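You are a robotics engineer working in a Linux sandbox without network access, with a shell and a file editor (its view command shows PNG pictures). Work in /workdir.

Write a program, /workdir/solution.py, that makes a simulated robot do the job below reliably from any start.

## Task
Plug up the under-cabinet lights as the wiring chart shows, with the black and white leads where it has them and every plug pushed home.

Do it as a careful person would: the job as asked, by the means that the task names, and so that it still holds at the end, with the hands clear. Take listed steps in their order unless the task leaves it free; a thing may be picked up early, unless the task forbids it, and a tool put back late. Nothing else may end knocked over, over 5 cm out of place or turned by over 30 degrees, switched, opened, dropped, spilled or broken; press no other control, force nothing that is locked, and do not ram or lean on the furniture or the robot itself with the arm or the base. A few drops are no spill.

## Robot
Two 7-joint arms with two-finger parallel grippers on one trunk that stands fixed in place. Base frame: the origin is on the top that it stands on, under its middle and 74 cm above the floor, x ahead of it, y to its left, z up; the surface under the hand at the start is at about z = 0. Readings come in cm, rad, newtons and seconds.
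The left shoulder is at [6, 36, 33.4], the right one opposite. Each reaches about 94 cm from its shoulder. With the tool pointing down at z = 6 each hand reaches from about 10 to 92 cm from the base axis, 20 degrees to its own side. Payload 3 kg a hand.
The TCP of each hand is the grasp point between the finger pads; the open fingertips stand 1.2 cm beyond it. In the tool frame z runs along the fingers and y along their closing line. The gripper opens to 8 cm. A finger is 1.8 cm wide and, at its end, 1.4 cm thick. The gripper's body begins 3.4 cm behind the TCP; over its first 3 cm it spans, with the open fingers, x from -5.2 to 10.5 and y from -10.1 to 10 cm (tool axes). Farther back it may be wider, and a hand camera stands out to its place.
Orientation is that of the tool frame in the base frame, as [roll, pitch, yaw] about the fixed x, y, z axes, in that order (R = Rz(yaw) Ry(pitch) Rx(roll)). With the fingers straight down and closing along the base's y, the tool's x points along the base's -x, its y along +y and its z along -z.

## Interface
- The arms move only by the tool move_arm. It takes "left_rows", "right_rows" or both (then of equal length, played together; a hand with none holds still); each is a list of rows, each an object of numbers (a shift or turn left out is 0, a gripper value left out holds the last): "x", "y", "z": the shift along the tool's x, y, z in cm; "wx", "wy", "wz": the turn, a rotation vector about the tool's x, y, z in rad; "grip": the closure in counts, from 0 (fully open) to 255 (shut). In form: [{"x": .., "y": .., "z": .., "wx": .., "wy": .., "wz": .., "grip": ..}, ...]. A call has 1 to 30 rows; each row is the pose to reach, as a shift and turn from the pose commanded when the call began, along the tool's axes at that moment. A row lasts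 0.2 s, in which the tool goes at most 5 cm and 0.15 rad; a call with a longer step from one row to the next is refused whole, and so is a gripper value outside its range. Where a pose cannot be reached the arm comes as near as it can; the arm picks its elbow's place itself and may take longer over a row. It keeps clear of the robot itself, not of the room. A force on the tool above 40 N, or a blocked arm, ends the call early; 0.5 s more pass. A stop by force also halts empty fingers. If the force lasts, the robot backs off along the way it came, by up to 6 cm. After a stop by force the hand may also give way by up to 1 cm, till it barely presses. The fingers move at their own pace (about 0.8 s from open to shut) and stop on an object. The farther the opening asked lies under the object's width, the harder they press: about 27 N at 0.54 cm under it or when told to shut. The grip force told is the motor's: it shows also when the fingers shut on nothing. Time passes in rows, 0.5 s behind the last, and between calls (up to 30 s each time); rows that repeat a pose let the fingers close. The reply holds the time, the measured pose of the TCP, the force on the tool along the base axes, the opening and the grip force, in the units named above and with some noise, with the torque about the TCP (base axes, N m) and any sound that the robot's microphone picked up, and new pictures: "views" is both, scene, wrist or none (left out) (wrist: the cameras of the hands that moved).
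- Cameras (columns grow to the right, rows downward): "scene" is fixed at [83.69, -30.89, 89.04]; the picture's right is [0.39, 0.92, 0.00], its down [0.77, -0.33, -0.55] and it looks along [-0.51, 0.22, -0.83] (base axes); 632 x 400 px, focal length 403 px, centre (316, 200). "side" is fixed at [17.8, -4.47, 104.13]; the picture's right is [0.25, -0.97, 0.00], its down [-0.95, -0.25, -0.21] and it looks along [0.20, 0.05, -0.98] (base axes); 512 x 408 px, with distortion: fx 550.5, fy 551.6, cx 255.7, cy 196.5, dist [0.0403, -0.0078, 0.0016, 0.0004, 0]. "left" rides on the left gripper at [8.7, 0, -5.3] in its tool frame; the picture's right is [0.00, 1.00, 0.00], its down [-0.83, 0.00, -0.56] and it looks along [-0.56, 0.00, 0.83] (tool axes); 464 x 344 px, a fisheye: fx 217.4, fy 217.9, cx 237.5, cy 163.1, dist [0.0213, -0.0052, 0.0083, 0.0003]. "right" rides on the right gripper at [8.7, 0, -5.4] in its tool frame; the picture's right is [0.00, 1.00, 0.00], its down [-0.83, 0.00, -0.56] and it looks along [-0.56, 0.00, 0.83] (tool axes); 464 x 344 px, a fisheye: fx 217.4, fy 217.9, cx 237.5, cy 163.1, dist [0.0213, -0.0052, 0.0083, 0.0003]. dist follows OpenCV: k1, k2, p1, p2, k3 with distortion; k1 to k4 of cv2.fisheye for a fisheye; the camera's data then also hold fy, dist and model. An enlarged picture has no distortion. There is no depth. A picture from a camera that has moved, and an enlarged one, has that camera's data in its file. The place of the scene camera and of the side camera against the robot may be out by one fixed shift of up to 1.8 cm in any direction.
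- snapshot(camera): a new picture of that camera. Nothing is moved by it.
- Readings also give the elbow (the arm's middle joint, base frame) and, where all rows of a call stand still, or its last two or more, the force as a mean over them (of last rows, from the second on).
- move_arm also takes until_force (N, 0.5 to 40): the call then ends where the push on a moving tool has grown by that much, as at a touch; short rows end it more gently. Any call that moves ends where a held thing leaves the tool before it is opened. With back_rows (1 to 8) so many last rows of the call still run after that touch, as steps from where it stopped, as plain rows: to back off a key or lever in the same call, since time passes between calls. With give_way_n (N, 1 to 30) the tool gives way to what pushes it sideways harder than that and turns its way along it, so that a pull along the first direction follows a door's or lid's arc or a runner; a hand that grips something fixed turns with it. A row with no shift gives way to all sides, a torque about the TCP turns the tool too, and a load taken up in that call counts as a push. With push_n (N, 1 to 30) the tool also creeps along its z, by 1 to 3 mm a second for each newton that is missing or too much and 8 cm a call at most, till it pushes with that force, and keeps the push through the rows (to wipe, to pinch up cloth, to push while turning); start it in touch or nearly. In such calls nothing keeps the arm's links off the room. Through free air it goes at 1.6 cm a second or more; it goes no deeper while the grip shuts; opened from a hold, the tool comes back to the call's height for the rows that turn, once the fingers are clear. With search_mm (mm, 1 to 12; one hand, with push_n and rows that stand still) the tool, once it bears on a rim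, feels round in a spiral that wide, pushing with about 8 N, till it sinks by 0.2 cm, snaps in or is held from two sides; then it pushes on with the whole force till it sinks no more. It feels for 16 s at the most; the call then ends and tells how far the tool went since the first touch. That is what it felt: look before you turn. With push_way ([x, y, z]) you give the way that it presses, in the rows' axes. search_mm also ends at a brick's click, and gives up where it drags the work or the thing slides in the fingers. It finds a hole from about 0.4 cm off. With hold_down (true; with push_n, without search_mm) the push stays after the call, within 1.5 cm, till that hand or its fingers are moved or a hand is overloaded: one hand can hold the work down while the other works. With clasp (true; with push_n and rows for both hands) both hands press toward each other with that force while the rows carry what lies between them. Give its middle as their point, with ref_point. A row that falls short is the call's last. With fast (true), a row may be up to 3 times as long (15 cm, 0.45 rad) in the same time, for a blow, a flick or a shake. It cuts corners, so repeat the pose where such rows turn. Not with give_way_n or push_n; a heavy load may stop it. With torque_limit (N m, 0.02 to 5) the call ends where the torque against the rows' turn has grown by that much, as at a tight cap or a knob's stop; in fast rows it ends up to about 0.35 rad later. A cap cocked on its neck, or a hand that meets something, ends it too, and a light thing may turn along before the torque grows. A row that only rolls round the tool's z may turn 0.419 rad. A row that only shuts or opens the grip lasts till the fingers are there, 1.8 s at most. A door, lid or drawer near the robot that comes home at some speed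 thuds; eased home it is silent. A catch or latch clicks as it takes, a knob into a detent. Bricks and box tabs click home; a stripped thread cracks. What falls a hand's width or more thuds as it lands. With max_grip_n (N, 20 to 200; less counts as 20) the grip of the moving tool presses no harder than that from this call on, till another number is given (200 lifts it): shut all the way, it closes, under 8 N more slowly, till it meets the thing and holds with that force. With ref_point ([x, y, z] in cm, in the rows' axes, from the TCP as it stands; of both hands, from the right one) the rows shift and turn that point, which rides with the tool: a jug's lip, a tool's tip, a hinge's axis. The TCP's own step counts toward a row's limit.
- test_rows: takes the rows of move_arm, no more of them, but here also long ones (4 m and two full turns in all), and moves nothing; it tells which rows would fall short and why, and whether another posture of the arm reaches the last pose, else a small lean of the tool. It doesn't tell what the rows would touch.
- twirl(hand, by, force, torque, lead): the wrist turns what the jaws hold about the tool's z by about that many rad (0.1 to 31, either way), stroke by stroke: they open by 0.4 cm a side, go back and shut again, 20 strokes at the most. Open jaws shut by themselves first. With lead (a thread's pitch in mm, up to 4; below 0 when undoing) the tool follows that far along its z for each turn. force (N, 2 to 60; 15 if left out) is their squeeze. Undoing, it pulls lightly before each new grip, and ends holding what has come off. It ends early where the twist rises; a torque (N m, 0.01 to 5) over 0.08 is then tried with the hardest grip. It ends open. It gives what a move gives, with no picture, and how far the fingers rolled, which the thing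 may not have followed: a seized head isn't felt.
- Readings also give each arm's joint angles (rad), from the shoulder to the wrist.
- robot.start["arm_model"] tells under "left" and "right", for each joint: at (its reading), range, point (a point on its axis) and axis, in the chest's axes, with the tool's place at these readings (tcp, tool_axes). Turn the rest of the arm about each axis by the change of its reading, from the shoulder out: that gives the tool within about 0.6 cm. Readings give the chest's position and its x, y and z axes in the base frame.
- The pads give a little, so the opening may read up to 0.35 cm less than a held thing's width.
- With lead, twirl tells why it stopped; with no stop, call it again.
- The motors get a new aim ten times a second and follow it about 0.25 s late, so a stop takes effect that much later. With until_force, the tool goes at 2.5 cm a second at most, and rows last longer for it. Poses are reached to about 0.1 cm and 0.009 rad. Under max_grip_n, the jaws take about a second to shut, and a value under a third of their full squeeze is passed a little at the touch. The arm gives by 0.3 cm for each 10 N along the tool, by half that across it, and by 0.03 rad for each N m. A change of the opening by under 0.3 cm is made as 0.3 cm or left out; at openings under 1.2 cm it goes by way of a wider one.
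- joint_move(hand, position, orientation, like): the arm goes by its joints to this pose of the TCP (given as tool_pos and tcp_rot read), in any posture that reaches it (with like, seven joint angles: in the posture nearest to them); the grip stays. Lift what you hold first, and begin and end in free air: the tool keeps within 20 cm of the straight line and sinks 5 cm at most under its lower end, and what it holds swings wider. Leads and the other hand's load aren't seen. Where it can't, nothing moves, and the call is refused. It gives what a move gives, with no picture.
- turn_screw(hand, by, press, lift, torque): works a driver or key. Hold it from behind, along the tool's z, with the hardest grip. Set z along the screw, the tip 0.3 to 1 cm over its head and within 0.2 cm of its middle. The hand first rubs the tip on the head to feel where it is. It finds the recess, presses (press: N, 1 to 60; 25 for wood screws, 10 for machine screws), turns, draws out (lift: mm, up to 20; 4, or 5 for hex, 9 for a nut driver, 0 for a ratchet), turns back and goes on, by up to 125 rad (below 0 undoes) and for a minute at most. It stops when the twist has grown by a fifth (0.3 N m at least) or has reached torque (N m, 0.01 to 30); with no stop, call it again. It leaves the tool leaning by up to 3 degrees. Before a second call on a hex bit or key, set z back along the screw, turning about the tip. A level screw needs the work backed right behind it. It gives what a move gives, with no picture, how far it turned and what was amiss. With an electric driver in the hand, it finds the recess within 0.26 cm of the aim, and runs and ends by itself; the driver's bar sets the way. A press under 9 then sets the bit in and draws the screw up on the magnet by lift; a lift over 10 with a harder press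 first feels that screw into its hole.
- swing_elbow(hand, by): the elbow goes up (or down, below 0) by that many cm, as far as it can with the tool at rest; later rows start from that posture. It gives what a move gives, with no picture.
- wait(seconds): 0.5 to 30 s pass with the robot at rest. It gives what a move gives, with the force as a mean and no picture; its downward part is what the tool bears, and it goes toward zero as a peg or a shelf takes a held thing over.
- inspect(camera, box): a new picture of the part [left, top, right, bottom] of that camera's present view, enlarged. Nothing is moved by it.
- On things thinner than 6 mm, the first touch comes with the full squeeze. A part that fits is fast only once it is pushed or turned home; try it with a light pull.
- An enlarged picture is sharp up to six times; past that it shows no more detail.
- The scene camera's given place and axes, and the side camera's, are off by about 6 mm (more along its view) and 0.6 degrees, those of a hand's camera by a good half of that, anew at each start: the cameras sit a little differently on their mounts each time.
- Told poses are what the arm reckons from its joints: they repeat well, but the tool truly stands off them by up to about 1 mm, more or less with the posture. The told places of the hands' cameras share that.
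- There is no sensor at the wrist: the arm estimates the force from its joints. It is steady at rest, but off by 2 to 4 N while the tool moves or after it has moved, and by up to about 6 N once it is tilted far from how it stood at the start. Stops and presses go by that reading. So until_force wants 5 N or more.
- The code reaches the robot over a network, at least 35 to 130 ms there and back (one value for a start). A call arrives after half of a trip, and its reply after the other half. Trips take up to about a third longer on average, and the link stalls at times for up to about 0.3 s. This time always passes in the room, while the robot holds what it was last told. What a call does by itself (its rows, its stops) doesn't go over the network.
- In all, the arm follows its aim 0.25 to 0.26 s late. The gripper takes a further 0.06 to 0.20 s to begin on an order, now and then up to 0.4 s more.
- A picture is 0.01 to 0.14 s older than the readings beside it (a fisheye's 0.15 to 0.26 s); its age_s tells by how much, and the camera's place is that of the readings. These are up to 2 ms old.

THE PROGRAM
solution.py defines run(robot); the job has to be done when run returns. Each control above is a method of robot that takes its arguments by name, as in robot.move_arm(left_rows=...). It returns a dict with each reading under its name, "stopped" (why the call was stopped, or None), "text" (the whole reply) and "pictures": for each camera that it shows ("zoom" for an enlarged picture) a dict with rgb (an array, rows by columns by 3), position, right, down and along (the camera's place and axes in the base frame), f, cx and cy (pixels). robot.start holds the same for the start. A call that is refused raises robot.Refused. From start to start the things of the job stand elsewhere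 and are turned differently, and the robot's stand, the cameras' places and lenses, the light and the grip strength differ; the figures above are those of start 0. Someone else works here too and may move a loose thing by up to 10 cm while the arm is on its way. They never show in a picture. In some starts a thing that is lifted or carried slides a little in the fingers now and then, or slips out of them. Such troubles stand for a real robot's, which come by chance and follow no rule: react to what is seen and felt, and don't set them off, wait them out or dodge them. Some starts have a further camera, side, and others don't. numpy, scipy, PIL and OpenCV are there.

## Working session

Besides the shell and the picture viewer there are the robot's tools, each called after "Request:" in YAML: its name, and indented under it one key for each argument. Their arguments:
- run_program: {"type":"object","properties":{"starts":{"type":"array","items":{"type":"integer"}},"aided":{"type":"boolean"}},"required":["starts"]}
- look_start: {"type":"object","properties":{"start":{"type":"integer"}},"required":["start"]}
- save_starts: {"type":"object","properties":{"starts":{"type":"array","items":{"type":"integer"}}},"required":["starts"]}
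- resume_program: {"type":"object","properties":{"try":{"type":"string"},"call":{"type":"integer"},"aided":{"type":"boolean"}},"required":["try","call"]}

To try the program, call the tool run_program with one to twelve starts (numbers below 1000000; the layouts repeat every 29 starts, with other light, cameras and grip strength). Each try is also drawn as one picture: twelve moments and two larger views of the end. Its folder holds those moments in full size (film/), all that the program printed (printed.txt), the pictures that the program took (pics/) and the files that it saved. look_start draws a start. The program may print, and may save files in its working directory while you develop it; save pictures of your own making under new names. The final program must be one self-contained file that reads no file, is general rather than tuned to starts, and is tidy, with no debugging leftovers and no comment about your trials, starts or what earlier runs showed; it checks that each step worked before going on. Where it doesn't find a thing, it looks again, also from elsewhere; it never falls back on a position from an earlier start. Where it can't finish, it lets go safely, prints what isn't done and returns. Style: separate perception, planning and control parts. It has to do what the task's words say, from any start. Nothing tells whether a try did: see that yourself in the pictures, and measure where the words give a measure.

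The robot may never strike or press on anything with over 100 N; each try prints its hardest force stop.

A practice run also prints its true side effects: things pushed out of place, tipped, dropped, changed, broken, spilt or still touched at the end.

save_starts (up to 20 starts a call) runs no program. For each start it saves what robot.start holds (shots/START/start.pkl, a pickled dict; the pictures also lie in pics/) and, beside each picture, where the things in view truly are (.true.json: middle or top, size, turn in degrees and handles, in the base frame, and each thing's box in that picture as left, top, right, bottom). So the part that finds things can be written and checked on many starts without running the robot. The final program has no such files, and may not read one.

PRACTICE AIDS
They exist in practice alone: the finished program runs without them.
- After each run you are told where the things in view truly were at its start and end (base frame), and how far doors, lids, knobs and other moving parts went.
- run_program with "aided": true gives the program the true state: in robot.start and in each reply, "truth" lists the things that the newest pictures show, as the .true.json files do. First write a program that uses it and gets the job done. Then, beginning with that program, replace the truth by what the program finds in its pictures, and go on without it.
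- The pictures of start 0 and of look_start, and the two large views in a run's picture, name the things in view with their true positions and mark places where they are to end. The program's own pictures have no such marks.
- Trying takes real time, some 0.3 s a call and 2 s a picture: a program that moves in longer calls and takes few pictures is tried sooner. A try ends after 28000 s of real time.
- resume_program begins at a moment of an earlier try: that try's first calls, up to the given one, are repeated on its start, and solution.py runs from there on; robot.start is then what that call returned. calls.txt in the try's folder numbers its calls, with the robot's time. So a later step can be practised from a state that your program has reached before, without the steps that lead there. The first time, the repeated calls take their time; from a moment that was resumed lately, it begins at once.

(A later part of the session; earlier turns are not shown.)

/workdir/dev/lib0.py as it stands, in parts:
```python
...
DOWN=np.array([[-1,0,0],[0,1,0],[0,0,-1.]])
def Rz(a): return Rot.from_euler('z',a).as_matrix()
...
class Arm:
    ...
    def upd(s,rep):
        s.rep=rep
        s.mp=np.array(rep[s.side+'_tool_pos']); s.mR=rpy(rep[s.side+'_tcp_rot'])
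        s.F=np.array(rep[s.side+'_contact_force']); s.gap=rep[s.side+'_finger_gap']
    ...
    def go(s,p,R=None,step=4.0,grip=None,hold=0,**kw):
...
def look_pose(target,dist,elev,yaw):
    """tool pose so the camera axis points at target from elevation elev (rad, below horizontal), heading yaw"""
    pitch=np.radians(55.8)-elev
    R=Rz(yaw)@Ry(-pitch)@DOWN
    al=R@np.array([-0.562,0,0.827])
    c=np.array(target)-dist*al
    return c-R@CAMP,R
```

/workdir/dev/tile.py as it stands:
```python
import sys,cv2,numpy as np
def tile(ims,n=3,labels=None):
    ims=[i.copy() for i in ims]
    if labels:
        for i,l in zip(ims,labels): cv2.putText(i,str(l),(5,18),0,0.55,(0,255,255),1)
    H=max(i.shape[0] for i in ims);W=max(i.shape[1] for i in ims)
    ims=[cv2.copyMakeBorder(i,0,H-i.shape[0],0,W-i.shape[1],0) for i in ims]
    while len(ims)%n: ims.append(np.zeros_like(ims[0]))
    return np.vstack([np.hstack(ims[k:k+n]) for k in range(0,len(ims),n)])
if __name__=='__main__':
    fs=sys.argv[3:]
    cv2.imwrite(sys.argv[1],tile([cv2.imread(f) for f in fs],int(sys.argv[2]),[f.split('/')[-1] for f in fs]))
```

Request:
run_program:
  starts: [0]

```text
start 0: the program ran to its end; ended at 86 s after 76 calls; force stops 0; side effects: none; picture: runs/004_start0/film.png
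truly, at the start (base frame, cm): black lead middle [18.3, 21.7, 0.3]; black plug middle [28.5, 27.3, 0.7], turned -79.0 degrees; black plug middle [29.8, 20.4, 0.7], turned -79.0 degrees; black lead middle [24.9, 7.6, 0.3]; black plug middle [34.4, 14.3, 0.7], turned -73.0 degrees; black plug middle [36.5, 7.6, 0.7], turned -73.0 degrees; white lead middle [32.6, 6.9, 0.3]; white plug middle [43.9, 5.1, 0.7], turned -116.0 degrees; white plug middle [40.8, -1.2, 0.7], turned -116.0 degrees; white lead middle [29.7, -18.8, 0.3]; white plug middle [40.2, -13.6, 0.7], turned -81.0 degrees; white plug middle [41.2, -20.6, 0.7], turned -81.0 degrees; white lead middle [32.5, -30.7, 0.3]; white plug middle [43.4, -26.6, 0.7], turned -87.0 degrees; white plug middle [43.7, -33.6, 0.7], turned -87.0 degrees; white lead middle [29.3, -46.1, 0.3]
truly, at the end (base frame, cm): black lead middle [18.3, 21.7, 0.3]; black plug middle [28.5, 27.3, 0.7], turned -79.0 degrees; black plug middle [29.8, 20.4, 0.7], turned -79.0 degrees; black lead middle [24.9, 7.6, 0.3]; black plug middle [34.4, 14.3, 0.7], turned -73.0 degrees; black plug middle [36.5, 7.6, 0.7], turned -73.0 degrees; white lead middle [32.6, 6.9, 0.3]; white plug middle [43.9, 5.1, 0.7], turned -116.0 degrees; white plug middle [40.8, -1.2, 0.7], turned -116.0 degrees; white lead middle [29.7, -18.8, 0.3]; white plug middle [40.2, -13.6, 0.7], turned -81.0 degrees; white plug middle [41.2, -20.6, 0.7], turned -81.0 degrees; white lead middle [32.5, -30.7, 0.3]; white plug middle [43.4, -26.6, 0.7], turned -87.0 degrees; white plug middle [43.7, -33.6, 0.7], turned -87.0 degrees; white lead middle [29.3, -46.1, 0.3]
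```

```bash
cd /workdir; python3 - <<'E'
import pickle,cv2,sys
sys.path.insert(0,'dev')
from tile import tile
o=pickle.load(open('runs/004_start0/out.pkl','rb'))
ims=[cv2.rotate(x[2]['rgb'][:,:,::-1],cv2.ROTATE_180) for x in o]
cv2.imwrite('dev/t.png',tile([ims[i] for i in (0,1,2,13,14,15)],3))
cv2.imwrite('dev/t2.png',tile([ims[i] for i in list(range(3,13))+[16,17,21,22,23]],5))
E
```

```text
(no output)
```

View /workdir/dev/t.png

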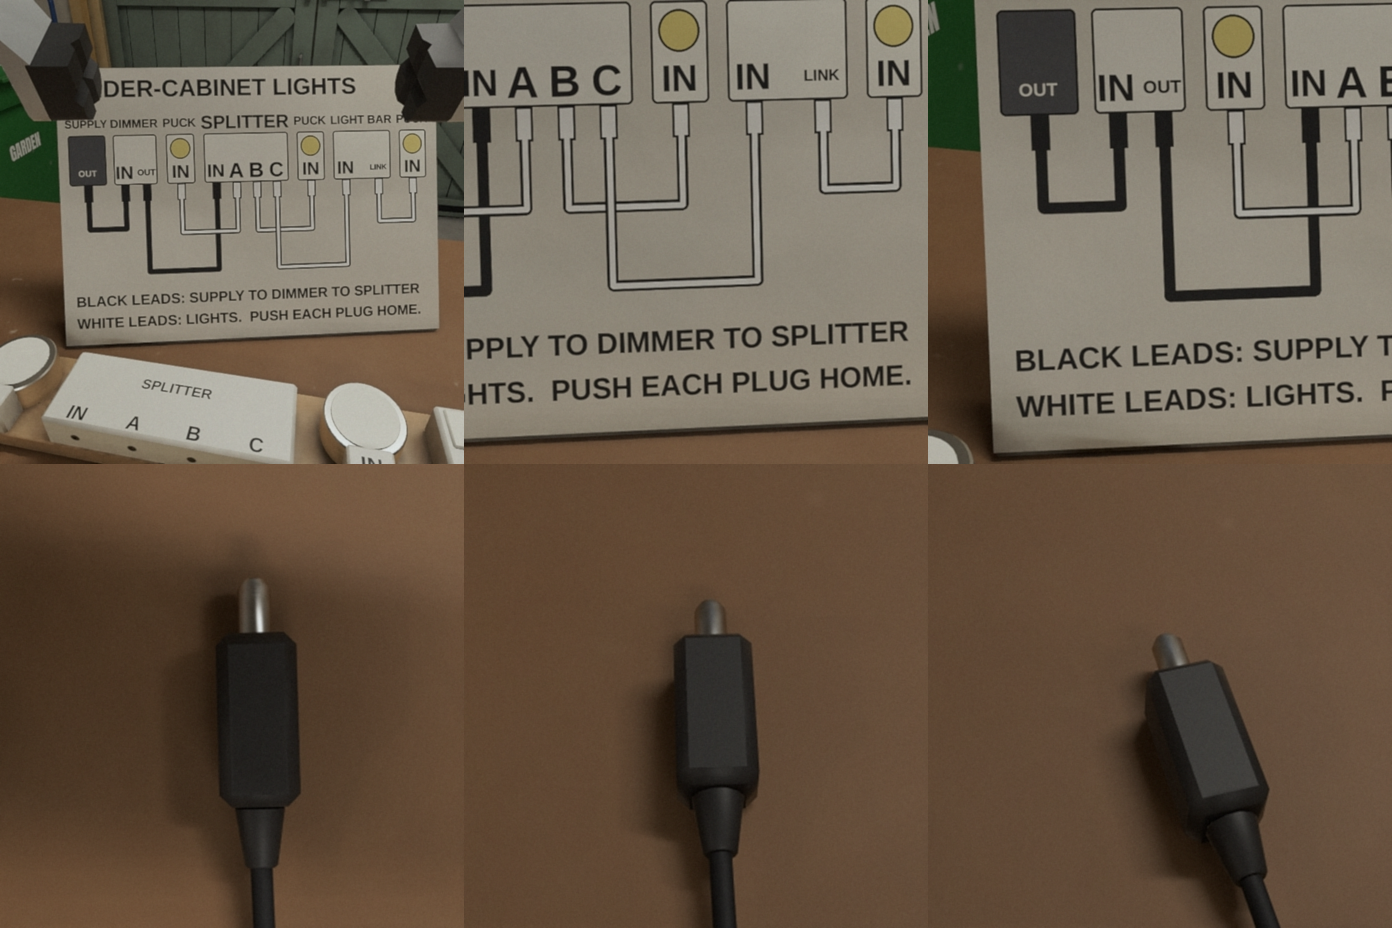

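View /workdir/dev/t2.png

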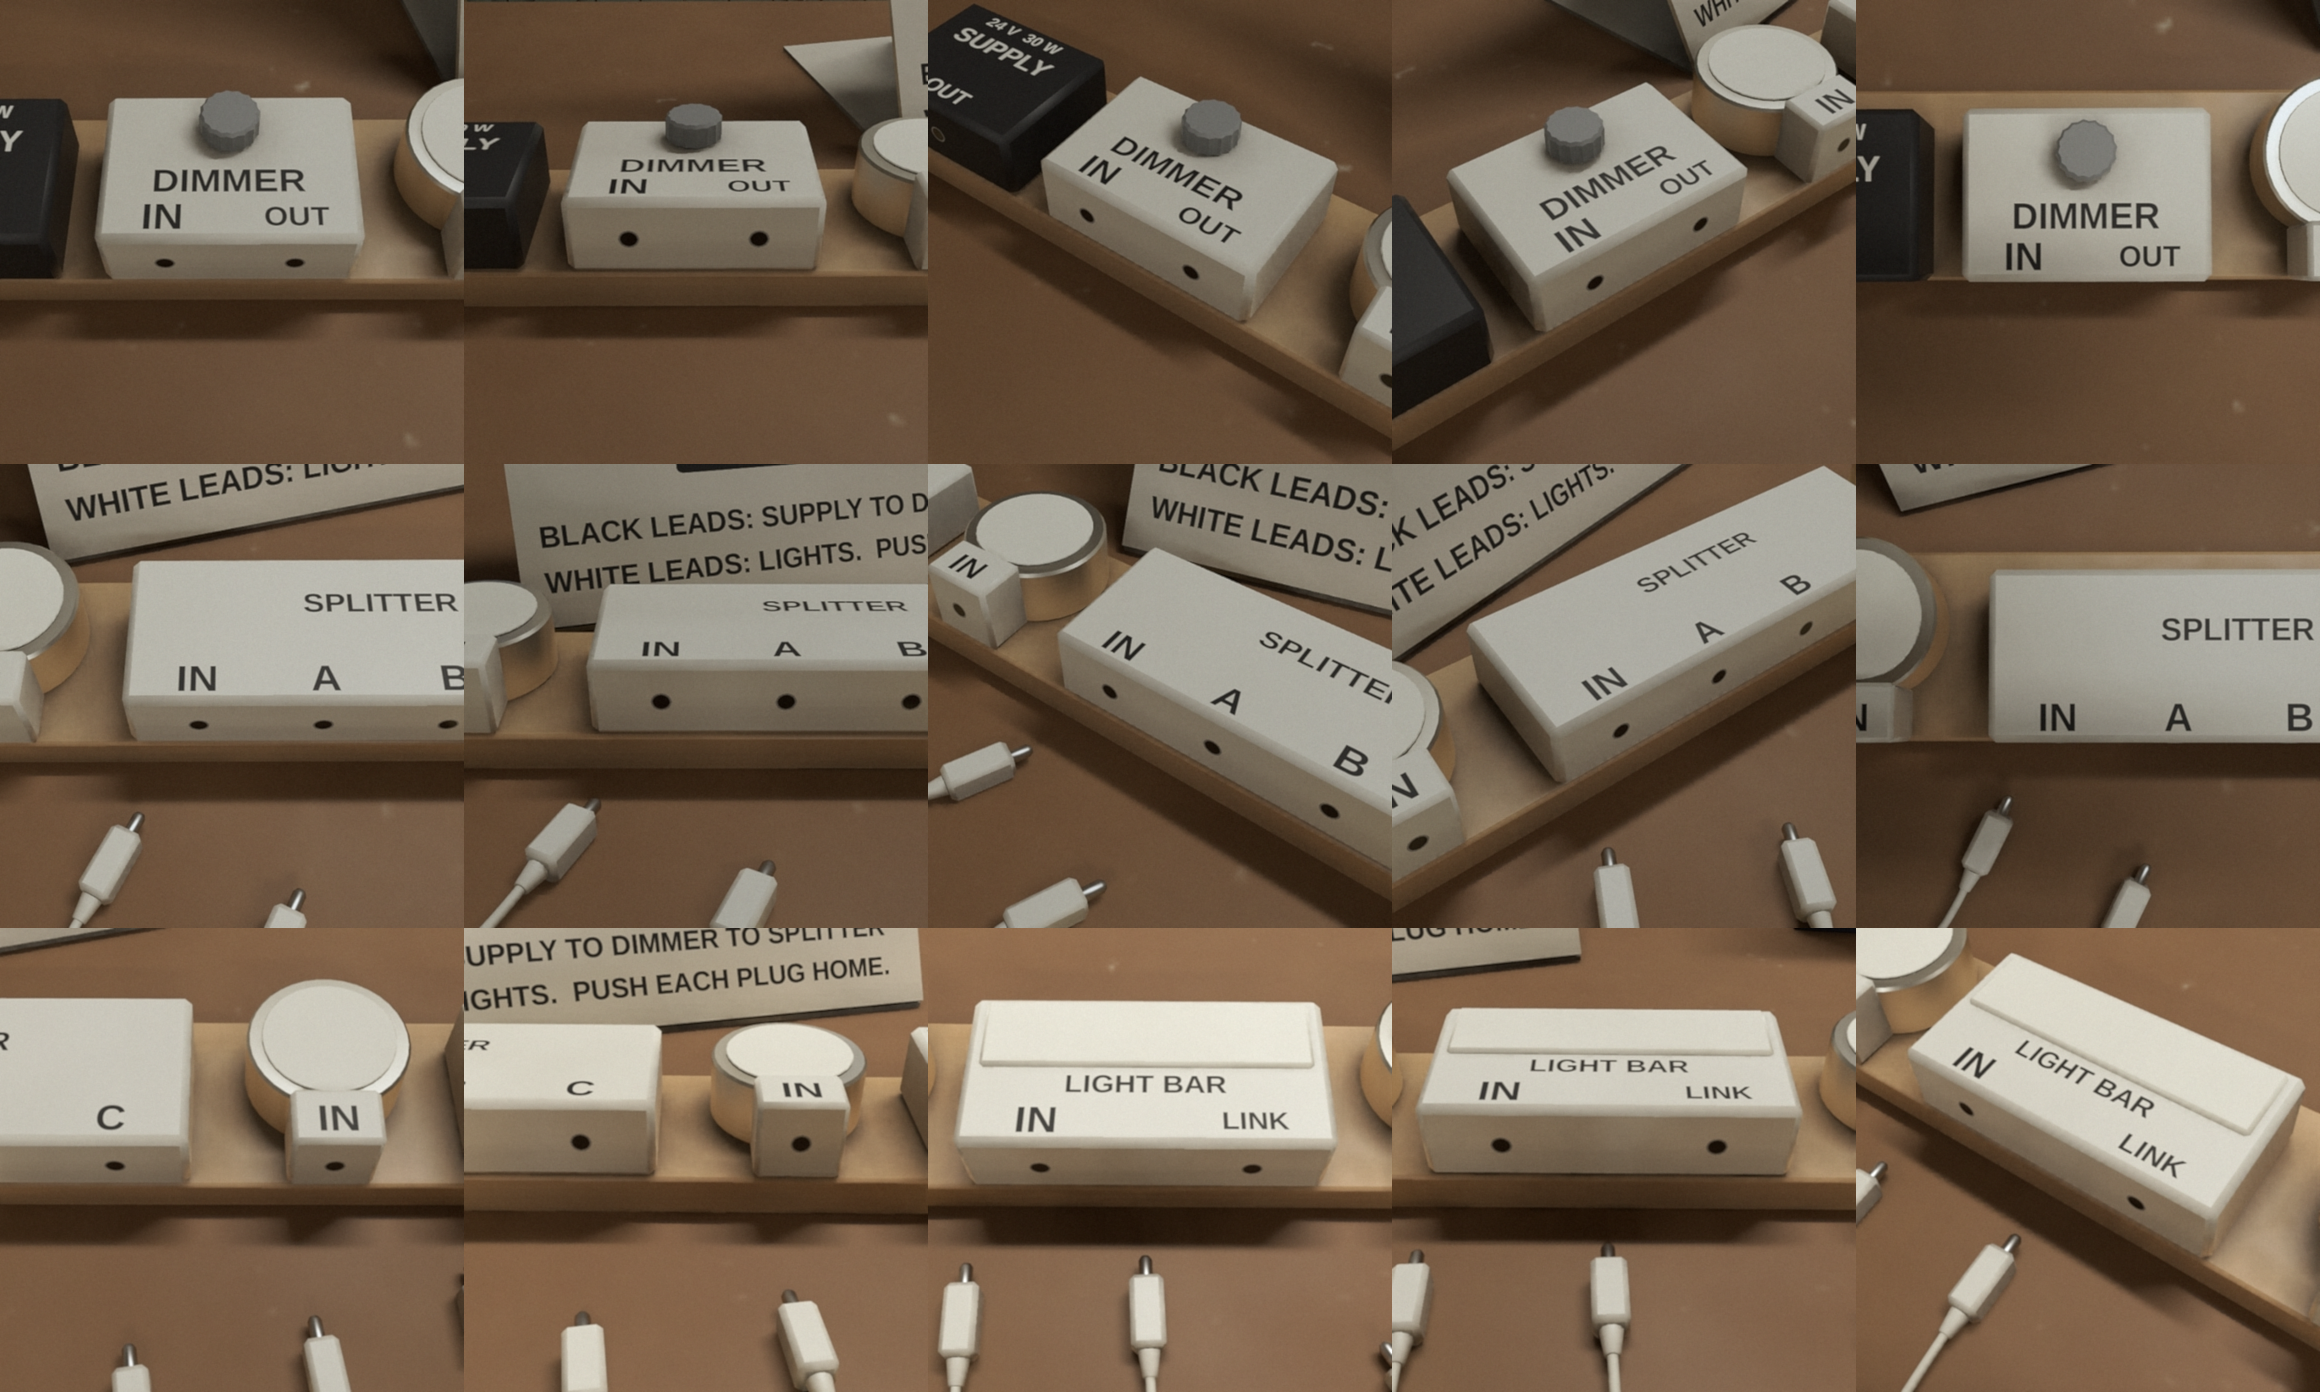

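```bash
cd /workdir; cat > dev/tri0.py <<'E'
import pickle,cv2,sys,numpy as np
sys.path.insert(0,'dev')
from tile import tile
o=pickle.load(open('runs/004_start0/out.pkl','rb'))
def holes(pic):
    g=pic['rgb'].astype(np.float32).mean(2); g=cv2.GaussianBlur(g,(0,0),0.8)
    bg=cv2.morphologyEx(g,cv2.MORPH_CLOSE,cv2.getStructuringElement(cv2.MORPH_ELLIPSE,(27,27)))
    m=(g<0.6*bg).astype(np.uint8)
    n,lab,st,c=cv2.connectedComponentsWithStats(m)
    out=[]
    for i in range(1,n):
        if not 40<st[i,4]<400: continue
        ys,xs=np.nonzero(lab==i); C=np.cov(xs,ys); a=4*np.pi*np.sqrt(max(np.linalg.det(C),0))
        if st[i,4]/a<0.96: continue
        ev=np.linalg.eigvalsh(C)
        if ev[1]/ev[0]>8 or bg[ys,xs].mean()<60: continue
        out.append((xs.mean(),ys.mean(),4*np.sqrt(ev[1])))
    return out
def ray(p,u,v):
    d=p['right']*(u-p['cx'])/p['f']+p['down']*(v-p['cy'])/p['f']+p['along']; return d/np.linalg.norm(d)
obs=[]
for k,(tag,side,p,mp,mR) in enumerate(o):
    if tag!='rail': continue
    for u,v,w in holes(p):
        d=ray(p,u+.5,v+.5); t=(2.4-p['position'][2])/d[2]; X=p['position']+t*d
        if abs(X[0]-50)<1.5: obs.append((side,X[1],p['position'],d,k,w*t/p['f']))
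for side in ('left','right'):
    ob=sorted([x for x in obs if x[0]==side],key=lambda x:x[1])
    g=[[ob[0]]]
    for x in ob[1:]:
        if x[1]-g[-1][-1][1]>1.2: g.append([])
        g[-1].append(x)
    for G in g:
        if len(G)<2: print(side,G[0][1]); continue
        A=sum(np.eye(3)-np.outer(x[3],x[3]) for x in G); b=sum((np.eye(3)-np.outer(x[3],x[3]))@x[2] for x in G)
        X=np.linalg.solve(A,b)
        print(side,X.round(2),len(G),[round(float(np.linalg.norm(np.cross(X-x[2],x[3]))),2) for x in G],np.mean([x[5] for x in G]).round(2))
p=o[5][2]; print({k:v for k,v in p.items() if k!='rgb'}); mp,mR=o[5][3:]
for x in o: 
    p=x[2]; mp,mR=x[3:]; print(x[1],(mR.T@(p['position']-mp)).round(3),(mR.T@p['along']).round(4),(mR.T@p['right']).round(4),p['f'],p['cx'],p['cy'])
E
python3 dev/tri0.py
```

```text
left [48.65 -8.33  2.63] 2 [0.06, 0.06] 0.78
left [48.65 -3.49  2.62] 2 [0.05, 0.05] 0.72
left [48.66  1.36  2.59] 2 [0.03, 0.03] 0.71
left 9.886664282939414
left [48.62 17.57  2.66] 2 [0.05, 0.05] 0.72
left [48.64 22.62  2.62] 2 [0.04, 0.04] 0.72
left 34.13879483629531
right [ 48.65 -37.39   3.97] 4 [0.02, 0.05, 0.05, 0.02] 0.74
right [ 48.68 -29.4    4.  ] 3 [0.03, 0.05, 0.04] 0.76
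right [ 48.62 -20.88   3.96] 4 [0.05, 0.06, 0.08, 0.03] 0.74
right [ 48.62 -12.58   4.03] 4 [0.06, 0.08, 0.06, 0.04] 0.76
right -7.966861842067426
right -6.111285407500258
{'position': array([34.23,  9.03, 24.87]), 'right': array([-0.5743,  0.8187, -0.0013]), 'down': array([0.6248, 0.4393, 0.6454]), 'along': array([ 0.5289,  0.3698, -0.7638]), 'f': 732.5, 'cx': 233.7, 'cy': 232.3, 'age_s': 0.202}
left [ 8.691  0.04  -5.25 ] [-0.5623  0.      0.827 ] [-1.e-04  1.e+00 -2.e-04] 398.9 231.8 239.5
left [ 8.691  0.04  -5.25 ] [-0.5623  0.      0.827 ] [-1.e-04  1.e+00 -2.e-04] 840.8 414.3 267.3
left [ 8.691  0.04  -5.25 ] [-0.5623  0.      0.827 ] [-3.e-04  1.e+00 -2.e-04] 840.8 49.3 267.3
left [ 8.628  0.039 -5.223] [-0.564   0.      0.8259] [4.e-04 1.e+00 1.e-04] 732.5 233.7 232.3
left [ 8.7    0.047 -5.219] [-5.630e-01 -7.000e-04  8.264e-01] [-2.e-04  1.e+00  8.e-04] 732.5 233.7 232.3
left [ 8.646  0.02  -5.227] [-5.634e-01  2.000e-04  8.261e-01] [1.3e-03 1.0e+00 6.0e-04] 732.5 233.7 232.3
left [ 8.683  0.07  -5.239] [-5.630e-01  4.000e-04  8.265e-01] [-6.e-04  1.e+00 -1.e-03] 732.5 233.7 232.3
left [ 8.613  0.045 -5.264] [-5.637e-01  5.000e-04  8.259e-01] [-1.e-04  1.e+00 -7.e-04] 732.5 233.7 232.3
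left [ 8.655  0.04  -5.243] [-5.624e-01 -2.000e-04  8.268e-01] [3.e-04 1.e+00 4.e-04] 732.5 233.7 232.3
left [ 8.685  0.017 -5.224] [-5.625e-01  4.000e-04  8.268e-01] [1.4e-03 1.0e+00 6.0e-04] 732.5 233.7 232.3
left [ 8.643  0.029 -5.245] [-5.621e-01 -4.000e-04  8.272e-01] [7.0000e-04 1.0001e+00 1.0000e-03] 732.5 233.7 232.3
left [ 8.682  0.049 -5.222] [-0.5634  0.0014  0.8262] [ 3.0e-04  1.0e+00 -1.6e-03] 732.5 233.7 232.3
left [ 8.601  0.049 -5.266] [-5.625e-01 -2.000e-04  8.268e-01] [-0.e+00  1.e+00  2.e-04] 732.5 233.7 232.3
left [ 8.593  0.051 -5.26 ] [-0.5633 -0.0012  0.8263] [-1.000e-04  9.999e-01  1.500e-03] 1234.5 235.0 232.5
left [ 8.637  0.058 -5.232] [-5.634e-01  4.000e-04  8.262e-01] [ 3.e-04  1.e+00 -2.e-04] 1234.5 235.0 232.5
left [ 8.633  0.053 -5.226] [-0.5619 -0.0009  0.8272] [-9.e-04  1.e+00  5.e-04] 1234.5 235.0 232.5
right [ 8.575  0.079 -5.379] [-0.562   0.001   0.8271] [ 6.e-04  1.e+00 -8.e-04] 732.5 233.7 232.3
right [ 8.601  0.063 -5.321] [-0.5635  0.0018  0.8261] [ 0.0011  1.     -0.0013] 732.5 233.7 232.3
right [ 8.548  0.015 -5.349] [-5.632e-01 -2.000e-04  8.263e-01] [-3.e-04  1.e+00 -1.e-04] 732.5 233.7 232.3
right [ 8.682  0.095 -5.341] [-0.5633  0.0009  0.8262] [-7.0e-04  1.0e+00 -1.5e-03] 732.5 233.7 232.3
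right [ 8.643  0.096 -5.395] [-5.637e-01 -5.000e-04  8.260e-01] [-1.e-04  1.e+00  4.e-04] 732.5 233.7 232.3
right [ 8.581  0.052 -5.407] [-5.629e-01  8.000e-04  8.266e-01] [ 1.1e-03  1.0e+00 -2.0e-04] 732.5 233.7 232.3
right [ 8.569  0.062 -5.354] [-0.5627  0.0019  0.8267] [ 9.0e-04  1.0e+00 -1.7e-03] 732.5 233.7 232.3
right [ 8.554  0.011 -5.335] [-5.627e-01 -2.000e-04  8.266e-01] [2.e-04 1.e+00 3.e-04] 732.5 233.7 232.3
right [ 8.648  0.107 -5.355] [-0.5633 -0.0013  0.8262] [-1.2e-03  1.0e+00  8.0e-04] 732.5 233.7 232.3
right [ 8.609  0.077 -5.402] [-5.635e-01  3.000e-04  8.261e-01] [8.e-04 1.e+00 2.e-04] 732.5 233.7 232.3
```

```bash
cd /workdir; cat dev/lib0.py > solution.py; cat >> solution.py <<'E'
def run(robot):
    L=Arm(robot,'left');R=Arm(robot,'right')
    r=np.radians
    np.set_printoptions(suppress=True,linewidth=200)
    R.go([40,-45,35],DOWN)
    for d,e,y in ((30,60,0),(30,35,0),(30,50,35),(30,60,0)):
        p,Q=look_pose([50,20,2],d,r(e),r(y)); L.go(p,Q)
        for k in range(5):
            if k: L.upd(robot.wait(seconds=0.5))
            rep=robot.inspect(camera='left',box=[172,98,302,228]); z=rep['pictures']['zoom']
            C=np.array([z['right'],z['down'],z['along']]).T
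            print('tool err',(L.mp-p).round(3),Rot.from_matrix(L.mR@Q.T).as_rotvec().round(4),'cam',(Q.T@(z['position']-p)).round(3),(Q.T@z['along']).round(4),(Q.T@z['right']).round(4),L.F)
        print()
    print(rep.keys()); print(robot.snapshot(camera='left').keys())
    print(robot.test_rows(left_rows=[dict(x=10,wz=2.5),dict(x=10,wz=-2.5)]))
    print([a for a in dir(robot) if not a.startswith('_')])
E
```

```text
(no output)
```

Request:
run_program:
  starts: [0]

```text
start 0: the program ran to its end; ended at 28 s after 43 calls; force stops 0; side effects: none; picture: runs/005_start0/film.png
truly, at the start (base frame, cm): black lead middle [18.3, 21.7, 0.3]; black plug middle [28.5, 27.3, 0.7], turned -79.0 degrees; black plug middle [29.8, 20.4, 0.7], turned -79.0 degrees; black lead middle [24.9, 7.6, 0.3]; black plug middle [34.4, 14.3, 0.7], turned -73.0 degrees; black plug middle [36.5, 7.6, 0.7], turned -73.0 degrees; white lead middle [32.6, 6.9, 0.3]; white plug middle [43.9, 5.1, 0.7], turned -116.0 degrees; white plug middle [40.8, -1.2, 0.7], turned -116.0 degrees; white lead middle [29.7, -18.8, 0.3]; white plug middle [40.2, -13.6, 0.7], turned -81.0 degrees; white plug middle [41.2, -20.6, 0.7], turned -81.0 degrees; white lead middle [32.5, -30.7, 0.3]; white plug middle [43.4, -26.6, 0.7], turned -87.0 degrees; white plug middle [43.7, -33.6, 0.7], turned -87.0 degrees; white lead middle [29.3, -46.1, 0.3]
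truly, at the end (base frame, cm): black lead middle [18.3, 21.7, 0.3]; black plug middle [28.5, 27.3, 0.7], turned -79.0 degrees; black plug middle [29.8, 20.4, 0.7], turned -79.0 degrees; black lead middle [24.9, 7.6, 0.3]; black plug middle [34.4, 14.3, 0.7], turned -73.0 degrees; black plug middle [36.5, 7.6, 0.7], turned -73.0 degrees; white lead middle [32.6, 6.9, 0.3]; white plug middle [43.9, 5.1, 0.7], turned -116.0 degrees; white plug middle [40.8, -1.2, 0.7], turned -116.0 degrees; white lead middle [29.7, -18.8, 0.3]; white plug middle [40.2, -13.6, 0.7], turned -81.0 degrees; white plug middle [41.2, -20.6, 0.7], turned -81.0 degrees; white lead middle [32.5, -30.7, 0.3]; white plug middle [43.4, -26.6, 0.7], turned -87.0 degrees; white plug middle [43.7, -33.6, 0.7], turned -87.0 degrees; white lead middle [29.3, -46.1, 0.3]
  0.    -0.001] [-0.0034  0.      0.0043] cam [ 8.681  0.02  -5.233] [-0.5626  0.0015  0.8267] [0.0048 1.     0.0014] [-0.2 -0.9 -0.1]
tool err [ 0.026  0.    -0.001] [-0.0034  0.      0.0043] cam [ 8.681  0.02  -5.233] [-0.5626  0.0015  0.8267] [0.0048 1.     0.0014] [-0.4 -1.  -0.2]
tool err [ 0.026  0.    -0.001] [-0.0034  0.      0.0043] cam [ 8.681  0.02  -5.233] [-0.5626  0.0015  0.8267] [0.0048 1.     0.0014] [-0.3 -1.1 -0.1]

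tool err [-0.045  0.007 -0.076] [-0.0006  0.0036 -0.0011] cam [ 8.658  0.085 -5.196] [-0.5597 -0.0016  0.8287] [-0.0026  0.9999  0.0001] [-2.2  1.6  0. ]
tool err [-0.025  0.007 -0.046] [-0.002   0.0001 -0.0054] cam [ 8.654  0.107 -5.206] [-0.5608 -0.0042  0.8279] [-0.0048  1.      0.0018] [-2.   2.  -0.4]
tool err [-0.025  0.007 -0.046] [-0.002   0.0001 -0.0054] cam [ 8.655  0.107 -5.196] [-0.5608 -0.004   0.8279] [-0.0047  1.0001  0.0017] [-2.2  2.  -0.4]
tool err [-0.025  0.007 -0.046] [-0.002   0.0001 -0.0054] cam [ 8.655  0.107 -5.196] [-0.5608 -0.004   0.8279] [-0.0048  1.      0.0018] [-1.8  1.8 -0.5]
tool err [-0.025  0.007 -0.046] [-0.002   0.0001 -0.0054] cam [ 8.655  0.107 -5.196] [-0.5608 -0.004   0.8279] [-0.0048  1.      0.0018] [-1.7  1.9 -0.4]

tool err [0.059 0.03  0.005] [ 0.0006  0.0037 -0.0036] cam [ 8.569  0.09  -5.261] [-0.5608 -0.0006  0.8281] [-0.0027  1.     -0.0012] [-0.1 -1.   0.1]
tool err [ 0.059  0.    -0.005] [0.0016 0.0017 0.0005] cam [ 8.588  0.03  -5.24 ] [-0.5612  0.0018  0.8277] [ 0.0003  1.     -0.0019] [-0.2 -0.8 -0.1]
tool err [ 0.059 -0.01  -0.005] [0.0016 0.0017 0.0005] cam [ 8.588  0.03  -5.24 ] [-0.5612  0.0018  0.8277] [ 0.0003  1.     -0.0018] [ 0.  -1.  -0.2]
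tool err [ 0.059 -0.01  -0.005] [0.0016 0.0017 0.0005] cam [ 8.588  0.03  -5.24 ] [-0.5612  0.0018  0.8277] [ 0.0003  1.     -0.0018] [ 0.  -0.9  0. ]
tool err [ 0.059 -0.01  -0.005] [0.0016 0.0017 0.0005] cam [ 8.588  0.03  -5.24 ] [-0.5612  0.0018  0.8277] [ 0.0003  1.     -0.0018] [-0.2 -0.9  0. ]

dict_keys(['stopped', 'text', '3.37 times; it has an f, cx and cy of its own', 'pictures'])
dict_keys(['stopped', 'text', 'taken', 'pictures'])
{'stopped': None, 'text': "left hand would fall short: row 2 (row 2: the arm would meet the robot's body; short by 0.0 cm and 0.087 rad; another posture of the arm reaches the last pose)", 'left hand would fall short': "row 2 (row 2: the arm would meet the robot's body; short by 0.0 cm and 0.087 rad; another posture of the arm reaches the last pose)", 'pictures': {}}
['Refused', 'start']
```

```bash
cd /workdir; cat runs/005*/printed.txt
```

```text
tool err [-0.041  0.07  -0.055] [-0.0016 -0.0013  0.0017] cam [ 8.673  0.09  -5.173] [-0.5643  0.0006  0.8255] [0.0022 1.     0.0008] [0.4 0.2 0.5]
tool err [-0.031  0.04  -0.055] [ 0.0004 -0.0013  0.0016] cam [ 8.664  0.06  -5.184] [-0.5637  0.0011  0.8259] [ 0.002   1.     -0.0001] [0.3 0.  0.5]
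tool err [-0.031  0.04  -0.055] [ 0.0004 -0.0013  0.0016] cam [ 8.664  0.06  -5.184] [-0.5637  0.0011  0.8259] [0.002 1.    0.   ] [ 0.2 -0.2  0.4]
tool err [-0.031  0.04  -0.055] [ 0.0004 -0.0013  0.0016] cam [ 8.664  0.06  -5.184] [-0.5637  0.0011  0.8259] [0.002 1.    0.   ] [0.3 0.  0.4]
tool err [-0.031  0.04  -0.055] [ 0.0004 -0.0013  0.0016] cam [ 8.664  0.06  -5.184] [-0.5637  0.0011  0.8259] [ 0.002   1.     -0.0001] [0.3 0.  0.5]

tool err [-0.014 -0.03   0.019] [-0.0033 -0.003   0.0043] cam [ 8.716 -0.02  -5.225] [-0.5646  0.001   0.8255] [0.0049 1.     0.0022] [ 0.2 -1.   0. ]
tool err [ 0.026  0.    -0.001] [-0.0034  0.      0.0043] cam [ 8.681  0.02  -5.233] [-0.5626  0.0016  0.8268] [0.0048 1.     0.0014] [-0.2 -1.   0. ]
tool err [ 0.026  0.    -0.001] [-0.0034  0.      0.0043] cam [ 8.681  0.02  -5.233] [-0.5626  0.0015  0.8267] [0.0048 1.     0.0014] [-0.2 -0.9 -0.1]
tool err [ 0.026  0.    -0.001] [-0.0034  0.      0.0043] cam [ 8.681  0.02  -5.233] [-0.5626  0.0015  0.8267] [0.0048 1.     0.0014] [-0.4 -1.  -0.2]
tool err [ 0.026  0.    -0.001] [-0.0034  0.      0.0043] cam [ 8.681  0.02  -5.233] [-0.5626  0.0015  0.8267] [0.0048 1.     0.0014] [-0.3 -1.1 -0.1]

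tool err [-0.045  0.007 -0.076] [-0.0006  0.0036 -0.0011] cam [ 8.658  0.085 -5.196] [-0.5597 -0.0016  0.8287] [-0.0026  0.9999  0.0001] [-2.2  1.6  0. ]
tool err [-0.025  0.007 -0.046] [-0.002   0.0001 -0.0054] cam [ 8.654  0.107 -5.206] [-0.5608 -0.0042  0.8279] [-0.0048  1.      0.0018] [-2.   2.  -0.4]
tool err [-0.025  0.007 -0.046] [-0.002   0.0001 -0.0054] cam [ 8.655  0.107 -5.196] [-0.5608 -0.004   0.8279] [-0.0047  1.0001  0.0017] [-2.2  2.  -0.4]
tool err [-0.025  0.007 -0.046] [-0.002   0.0001 -0.0054] cam [ 8.655  0.107 -5.196] [-0.5608 -0.004   0.8279] [-0.0048  1.      0.0018] [-1.8  1.8 -0.5]
tool err [-0.025  0.007 -0.046] [-0.002   0.0001 -0.0054] cam [ 8.655  0.107 -5.196] [-0.5608 -0.004   0.8279] [-0.0048  1.      0.0018] [-1.7  1.9 -0.4]

tool err [0.059 0.03  0.005] [ 0.0006  0.0037 -0.0036] cam [ 8.569  0.09  -5.261] [-0.5608 -0.0006  0.8281] [-0.0027  1.     -0.0012] [-0.1 -1.   0.1]
tool err [ 0.059  0.    -0.005] [0.0016 0.0017 0.0005] cam [ 8.588  0.03  -5.24 ] [-0.5612  0.0018  0.8277] [ 0.0003  1.     -0.0019] [-0.2 -0.8 -0.1]
tool err [ 0.059 -0.01  -0.005] [0.0016 0.0017 0.0005] cam [ 8.588  0.03  -5.24 ] [-0.5612  0.0018  0.8277] [ 0.0003  1.     -0.0018] [ 0.  -1.  -0.2]
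tool err [ 0.059 -0.01  -0.005] [0.0016 0.0017 0.0005] cam [ 8.588  0.03  -5.24 ] [-0.5612  0.0018  0.8277] [ 0.0003  1.     -0.0018] [ 0.  -0.9  0. ]
tool err [ 0.059 -0.01  -0.005] [0.0016 0.0017 0.0005] cam [ 8.588  0.03  -5.24 ] [-0.5612  0.0018  0.8277] [ 0.0003  1.     -0.0018] [-0.2 -0.9  0. ]

dict_keys(['stopped', 'text', '3.37 times; it has an f, cx and cy of its own', 'pictures'])
dict_keys(['stopped', 'text', 'taken', 'pictures'])
{'stopped': None, 'text': "left hand would fall short: row 2 (row 2: the arm would meet the robot's body; short by 0.0 cm and 0.087 rad; another posture of the arm reaches the last pose)", 'left hand would fall short': "row 2 (row 2: the arm would meet the robot's body; short by 0.0 cm and 0.087 rad; another posture of the arm reaches the last pose)", 'pictures': {}}
['Refused', 'start']
```

```bash
cd /workdir; cat > dev/tri0.py <<'E'
import pickle,cv2,sys,numpy as np
from scipy.spatial.transform import Rotation as Rot
from scipy.optimize import least_squares
np.set_printoptions(suppress=True,linewidth=200)
o=pickle.load(open('runs/004_start0/out.pkl','rb'))
def holes(pic):
    g=pic['rgb'].astype(np.float32).mean(2); g=cv2.GaussianBlur(g,(0,0),0.8)
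    bg=cv2.morphologyEx(g,cv2.MORPH_CLOSE,cv2.getStructuringElement(cv2.MORPH_ELLIPSE,(27,27)))
    m=(g<0.6*bg).astype(np.uint8)
    n,lab,st,c=cv2.connectedComponentsWithStats(m)
    out=[]
    for i in range(1,n):
        if not 40<st[i,4]<400: continue
        ys,xs=np.nonzero(lab==i); C=np.cov(xs,ys); a=4*np.pi*np.sqrt(max(np.linalg.det(C),0))
        if st[i,4]/a<0.96: continue
        ev=np.linalg.eigvalsh(C)
        if ev[1]/ev[0]>8 or bg[ys,xs].mean()<40: continue
        out.append((xs.mean(),ys.mean(),4*np.sqrt(ev[1])))
    return out
def ray(p,u,v):
    d=p['right']*(u-p['cx'])/p['f']+p['down']*(v-p['cy'])/p['f']+p['along']; return d/np.linalg.norm(d)
obs=[]
for k,(tag,side,p,mp,mR) in enumerate(o):
    if tag!='rail': continue
    for u,v,w in holes(p):
        d=ray(p,u+.5,v+.5); t=(2.6-p['position'][2])/d[2]; X=p['position']+t*d
        if abs(X[0]-48.3)<0.8 and w*t/p['f']<0.85: obs.append((side,X[1],p['position'],d,k,w*t/p['f'],u+.5,v+.5))
for side in ('left','right'):
    ob=sorted([x for x in obs if x[0]==side],key=lambda x:x[1])
    g=[[ob[0]]]
    for x in ob[1:]:
        if x[1]-g[-1][-1][1]>1.2: g.append([])
        g[-1].append(x)
    g=[G for G in g if len(G)>1]; Xs=[]
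    for G in g:
        A=sum(np.eye(3)-np.outer(x[3],x[3]) for x in G); b=sum((np.eye(3)-np.outer(x[3],x[3]))@x[2] for x in G)
        X=np.linalg.solve(A,b); Xs.append(X)
        print(side,X.round(2),len(G),[round(float(np.linalg.norm(np.cross(X-x[2],x[3]))),2) for x in G],np.mean([x[5] for x in G]).round(2))
    for mode in ('cam','tool'):
        def res(q):
            dR=Rot.from_rotvec(q[:3]).as_matrix(); r=[]
            for j,G in enumerate(g):
                X=q[6+3*j:9+3*j]
                for x in G:
                    _,_,p,mp,mR=o[x[4]]
                    C=np.array([p['right'],p['down'],p['along']]).T; c=p['position']
                    if mode=='tool':
                        C=mR@np.array([[0,1,0],[-.8266,0,-.5628],[-.5628,0,.8266]]).T; c=mp+mR@np.array([8.65,0.05,-5.3])
                    c=c+mR@q[3:6]; C=C@dR
                    y=C.T@(X-c); r+=[(y[0]/y[2]*p['f']+p['cx']-x[6])*y[2]/p['f'],(y[1]/y[2]*p['f']+p['cy']-x[7])*y[2]/p['f']]
            return np.r_[r,q[:3]*1,q[3:6]*0.02]
        s=least_squares(res,np.r_[np.zeros(6),np.ravel(Xs)])
        print(mode,s.x[:6].round(4),np.sqrt(np.mean(s.fun**2)).round(4)); print(s.x[6:].reshape(-1,3).round(2).T)
E
python3 dev/tri0.py
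```

```text
left [48.29 -8.32  2.8 ] 4 [0.1, 0.06, 0.21, 0.25] 0.75
left [48.32 -3.51  2.76] 4 [0.09, 0.06, 0.21, 0.23] 0.7
left [48.36  1.3   2.7 ] 4 [0.09, 0.07, 0.2, 0.22] 0.7
left [48.26  9.6   2.71] 3 [0.19, 0.29, 0.2] 0.73
left [48.3  17.54  2.79] 4 [0.05, 0.04, 0.22, 0.23] 0.7
left [48.34 22.56  2.73] 4 [0.06, 0.22, 0.06, 0.22] 0.71
cam [-0.0072  0.0041  0.001  -0.1589  0.3235 -0.0125] 0.0158
[[48.43 48.43 48.44 48.45 48.4  48.41]
 [-7.81 -3.05  1.72  9.96 18.   22.96]
 [ 3.15  3.15  3.14  3.13  3.19  3.18]]
tool [-0.0045  0.0173  0.0037  0.0153 -0.056  -0.4234] 0.0184
[[48.41 48.38 48.36 48.3  48.33 48.31]
 [-7.89 -3.08  1.74 10.06 17.97 22.99]
 [ 3.24  3.29  3.33  3.4   3.33  3.36]]Traceback (most recent call last):
  File "/workdir/dev/tri0.py", line 30, in <module>
    g=[[ob[0]]]
        ~~^^^
IndexError: list index out of range
```

```bash
cd /workdir; cat dev/lib0.py > solution.py; cat >> solution.py <<'E'
def run(robot):
    L=Arm(robot,'left');R=Arm(robot,'right')
    r=np.radians
    np.set_printoptions(suppress=True,linewidth=200)
    def zoom(box,cam='left'): return robot.inspect(camera=cam,box=box)
    def show(tag,rep): print(tag,rep['time'],L.mp,L.F,rep['left_moment'],L.gap,rep['left_grip_force'],rep['stopped'],[k for k in rep if k not in robot.start and 'joints allow' not in k])
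    R.go([40,-45,35],DOWN)
    L.go([30,20,20],DOWN)
    for g in (0,128,200,255):
        show('grip',L.go(L.p,grip=g,hold=5)); zoom([125,130,350,330])
    L.go(L.p,grip=150,hold=3)
    Q=Rz(r(11))@DOWN
    c=np.array([29.8,20.4,0])-0.1*np.array([np.cos(r(11)),np.sin(r(11)),0])
    show('above',L.go(c+[0,0,5],Q)); zoom([177,140,297,290])
    show('down',L.go(c+[0,0,1.4],Q,step=1,until_force=8)); zoom([177,140,297,290])
    show('shut',L.go(L.p,grip=255,hold=5)); zoom([177,140,297,290])
    show('lift',L.go(c+[0,0,4],Q,step=1)); zoom([177,140,297,290])
    S=np.array([48.42,22.96,3.15])
    T=S+[-1.4-0.1-1.0,0,0.75]
    show('pre',L.go(T+[-1,0,0],DOWN,step=2,views='both')); zoom([177,140,297,290])
    print([t for t in L.rep['truth'] if 'black' in t['name']])
    for k in range(8):
        rep=L.go(T+[-0.2+0.2*k,0,0],DOWN,hold=2); show('in',rep)
        if abs(L.F[0])>25: break
    print(rep['text'])
    rep=zoom([177,140,297,290]); print([t for t in rep['truth'] if 'black' in t['name']])
    show('open',L.go(L.p,grip=190,hold=3))
    show('up',L.go(L.p+[0,0,3],step=1)); zoom([177,140,297,290])
    show('up',L.go([40,22,25],grip=0,views='both')); zoom([120,0,350,230])
E
```

```text
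(no output)
```

Request:
run_program:
  starts: [0]
  aided: true

```text
start 0: the program ran to its end; ended at 37 s after 33 calls; force stops 0; side effects: none; picture: runs/006_start0/film.png
truly, at the start (base frame, cm): black lead middle [18.3, 21.7, 0.3]; black plug middle [28.5, 27.3, 0.7], turned -79.0 degrees; black plug middle [29.8, 20.4, 0.7], turned -79.0 degrees; black lead middle [24.9, 7.6, 0.3]; black plug middle [34.4, 14.3, 0.7], turned -73.0 degrees; black plug middle [36.5, 7.6, 0.7], turned -73.0 degrees; white lead middle [32.6, 6.9, 0.3]; white plug middle [43.9, 5.1, 0.7], turned -116.0 degrees; white plug middle [40.8, -1.2, 0.7], turned -116.0 degrees; white lead middle [29.7, -18.8, 0.3]; white plug middle [40.2, -13.6, 0.7], turned -81.0 degrees; white plug middle [41.2, -20.6, 0.7], turned -81.0 degrees; white lead middle [32.5, -30.7, 0.3]; white plug middle [43.4, -26.6, 0.7], turned -87.0 degrees; white plug middle [43.7, -33.6, 0.7], turned -87.0 degrees; white lead middle [29.3, -46.1, 0.3]
truly, at the end (base frame, cm): black lead middle [31.0, 18.4, 0.3]; black plug middle [28.9, 29.0, 0.7], turned -28.0 degrees; black plug middle [46.1, 22.8, 0.7], turned -77.0 degrees; black lead middle [24.9, 7.6, 0.3]; black plug middle [34.4, 14.2, 0.7], turned -71.0 degrees; black plug middle [36.5, 7.6, 0.7], turned -73.0 degrees; white lead middle [32.6, 6.9, 0.3]; white plug middle [43.9, 5.1, 0.7], turned -116.0 degrees; white plug middle [40.8, -1.2, 0.7], turned -116.0 degrees; white lead middle [29.7, -18.8, 0.3]; white plug middle [40.2, -13.6, 0.7], turned -81.0 degrees; white plug middle [41.2, -20.6, 0.7], turned -81.0 degrees; white lead middle [32.5, -30.7, 0.3]; white plug middle [43.4, -26.6, 0.7], turned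 -87.0 degrees; white plug middle [43.7, -33.6, 0.7], turned -87.0 degrees; white lead middle [29.3, -46.1, 0.3]
['left_mean force', 'right_mean force']
in 28.1 [45.91 22.97  3.84] [-10.2  -0.2   2.7] [0.02, -0.2, 0.06] 1.22 26.4 None ['left_mean force', 'right_mean force']
in 29.3 [45.92 22.98  3.84] [-18.1  -0.3   4.9] [0.02, -0.2, 0.06] 1.22 26.7 None ['left_mean force', 'right_mean force']
in 30.4 [45.92 22.97  3.85] [-24.3   1.3   6.4] [0.04, -0.17, 0.12] 1.22 26.6 None ['left_mean force', 'right_mean force']
in 31.6 [45.92 22.97  3.85] [-29.    0.5   7.5] [0.02, -0.17, 0.08] 1.22 26.9 None ['left_mean force', 'right_mean force']
time: 31.6
left_tool_pos: [45.92, 22.97, 3.85]
left_tcp_rot: [-3.138, -0.007, 3.136]
left_contact_force: [-29.0, 0.5, 7.5]
left_mean force: [-28.94, 0.37, 7.62]
left_moment: [0.02, -0.17, 0.08]
left_finger_gap: 1.22
left_grip_force: 26.9
left_joint angles: [-1.457, -0.922, 1.993, 2.494, 1.426, 0.833, -0.613]
left_elbow: [10.39, 8.12, 49.79]
right_tool_pos: [39.99, -45.01, 34.96]
right_tcp_rot: [3.141, 0.0, 3.142]
right_contact_force: [-0.4, 0.1, -0.2]
right_mean force: [-0.32, 0.04, -0.13]
right_moment: [0.0, -0.04, -0.03]
right_finger_gap: 8.0
right_grip_force: 0.0
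right_joint angles: [-0.082, -0.642, -0.159, 2.623, -0.103, 1.157, -0.169]
right_elbow: [-6.51, -36.29, 63.61]
left joints allow a turn about the tool's z of: [3.665, -2.618]
chest position: [0.02, -0.0, 33.42]
chest axes: [[1.0, 0.0, 0.0001], [0.0, 1.0, 0.0001], [-0.0001, -0.0001, 1.0]]
[{'name': 'black lead', 'centre': [31.3, 18.8, 0.9], 'corners': [[25.1, 14.6, 0.2], [32.0, 14.1, 0.4], [43.7, 22.8, 3.2], [27.7, 26.8, 0.7]], 'top_z': 3.2}, {'name': 'black plug', 'centre': [28.9, 28.9, 0.7], 'size': [1.3, 1.3, 4.8], 'yaw': -29.0, 'tilt': 90, 'foot_top_z': [0.0, 1.3]}, {'name': 'black plug', 'centre': [46.1, 22.8, 3.2], 'size': [1.3, 1.3, 4.8], 'yaw': -91.0, 'tilt': 89, 'foot_top_z': [2.5, 3.9]}, {'name': 'black lead', 'centre': [24.9, 7.6, 0.3], 'corners': [[18.5, 8.8, 0.2], [20.3, 2.9, 0.2], [34.2, 6.9, 0.7], [32.1, 13.5, 0.7]], 'top_z': 0.7}, {'name': 'black plug', 'centre': [34.4, 14.3, 0.7], 'size': [1.3, 1.3, 4.8], 'yaw': -73.0, 'tilt': 90, 'foot_top_z': [0.0, 1.3]}, {'name': 'black plug', 'centre': [36.5, 7.6, 0.7], 'size': [1.3, 1.3, 4.8], 'yaw': -73.0, 'tilt': 90, 'foot_top_z': [0.0, 1.3]}]
open 33.7 [45.92 22.97  3.85] [-1.5  0.5  0. ] [0.03, -0.18, 0.15] 2.02 0.1 None ['left_mean force', 'right_mean force']
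up 35.1 [46.72 23.02  6.91] [-0.2 -0.3 -0.5] [-0.02, -0.1, 0.11] 2.02 0.1 None []
up 36.9 [40.02 22.01 24.92] [1.5 0.3 0. ] [0.0, 0.13, -0.05] 8.0 0.3 None []
```

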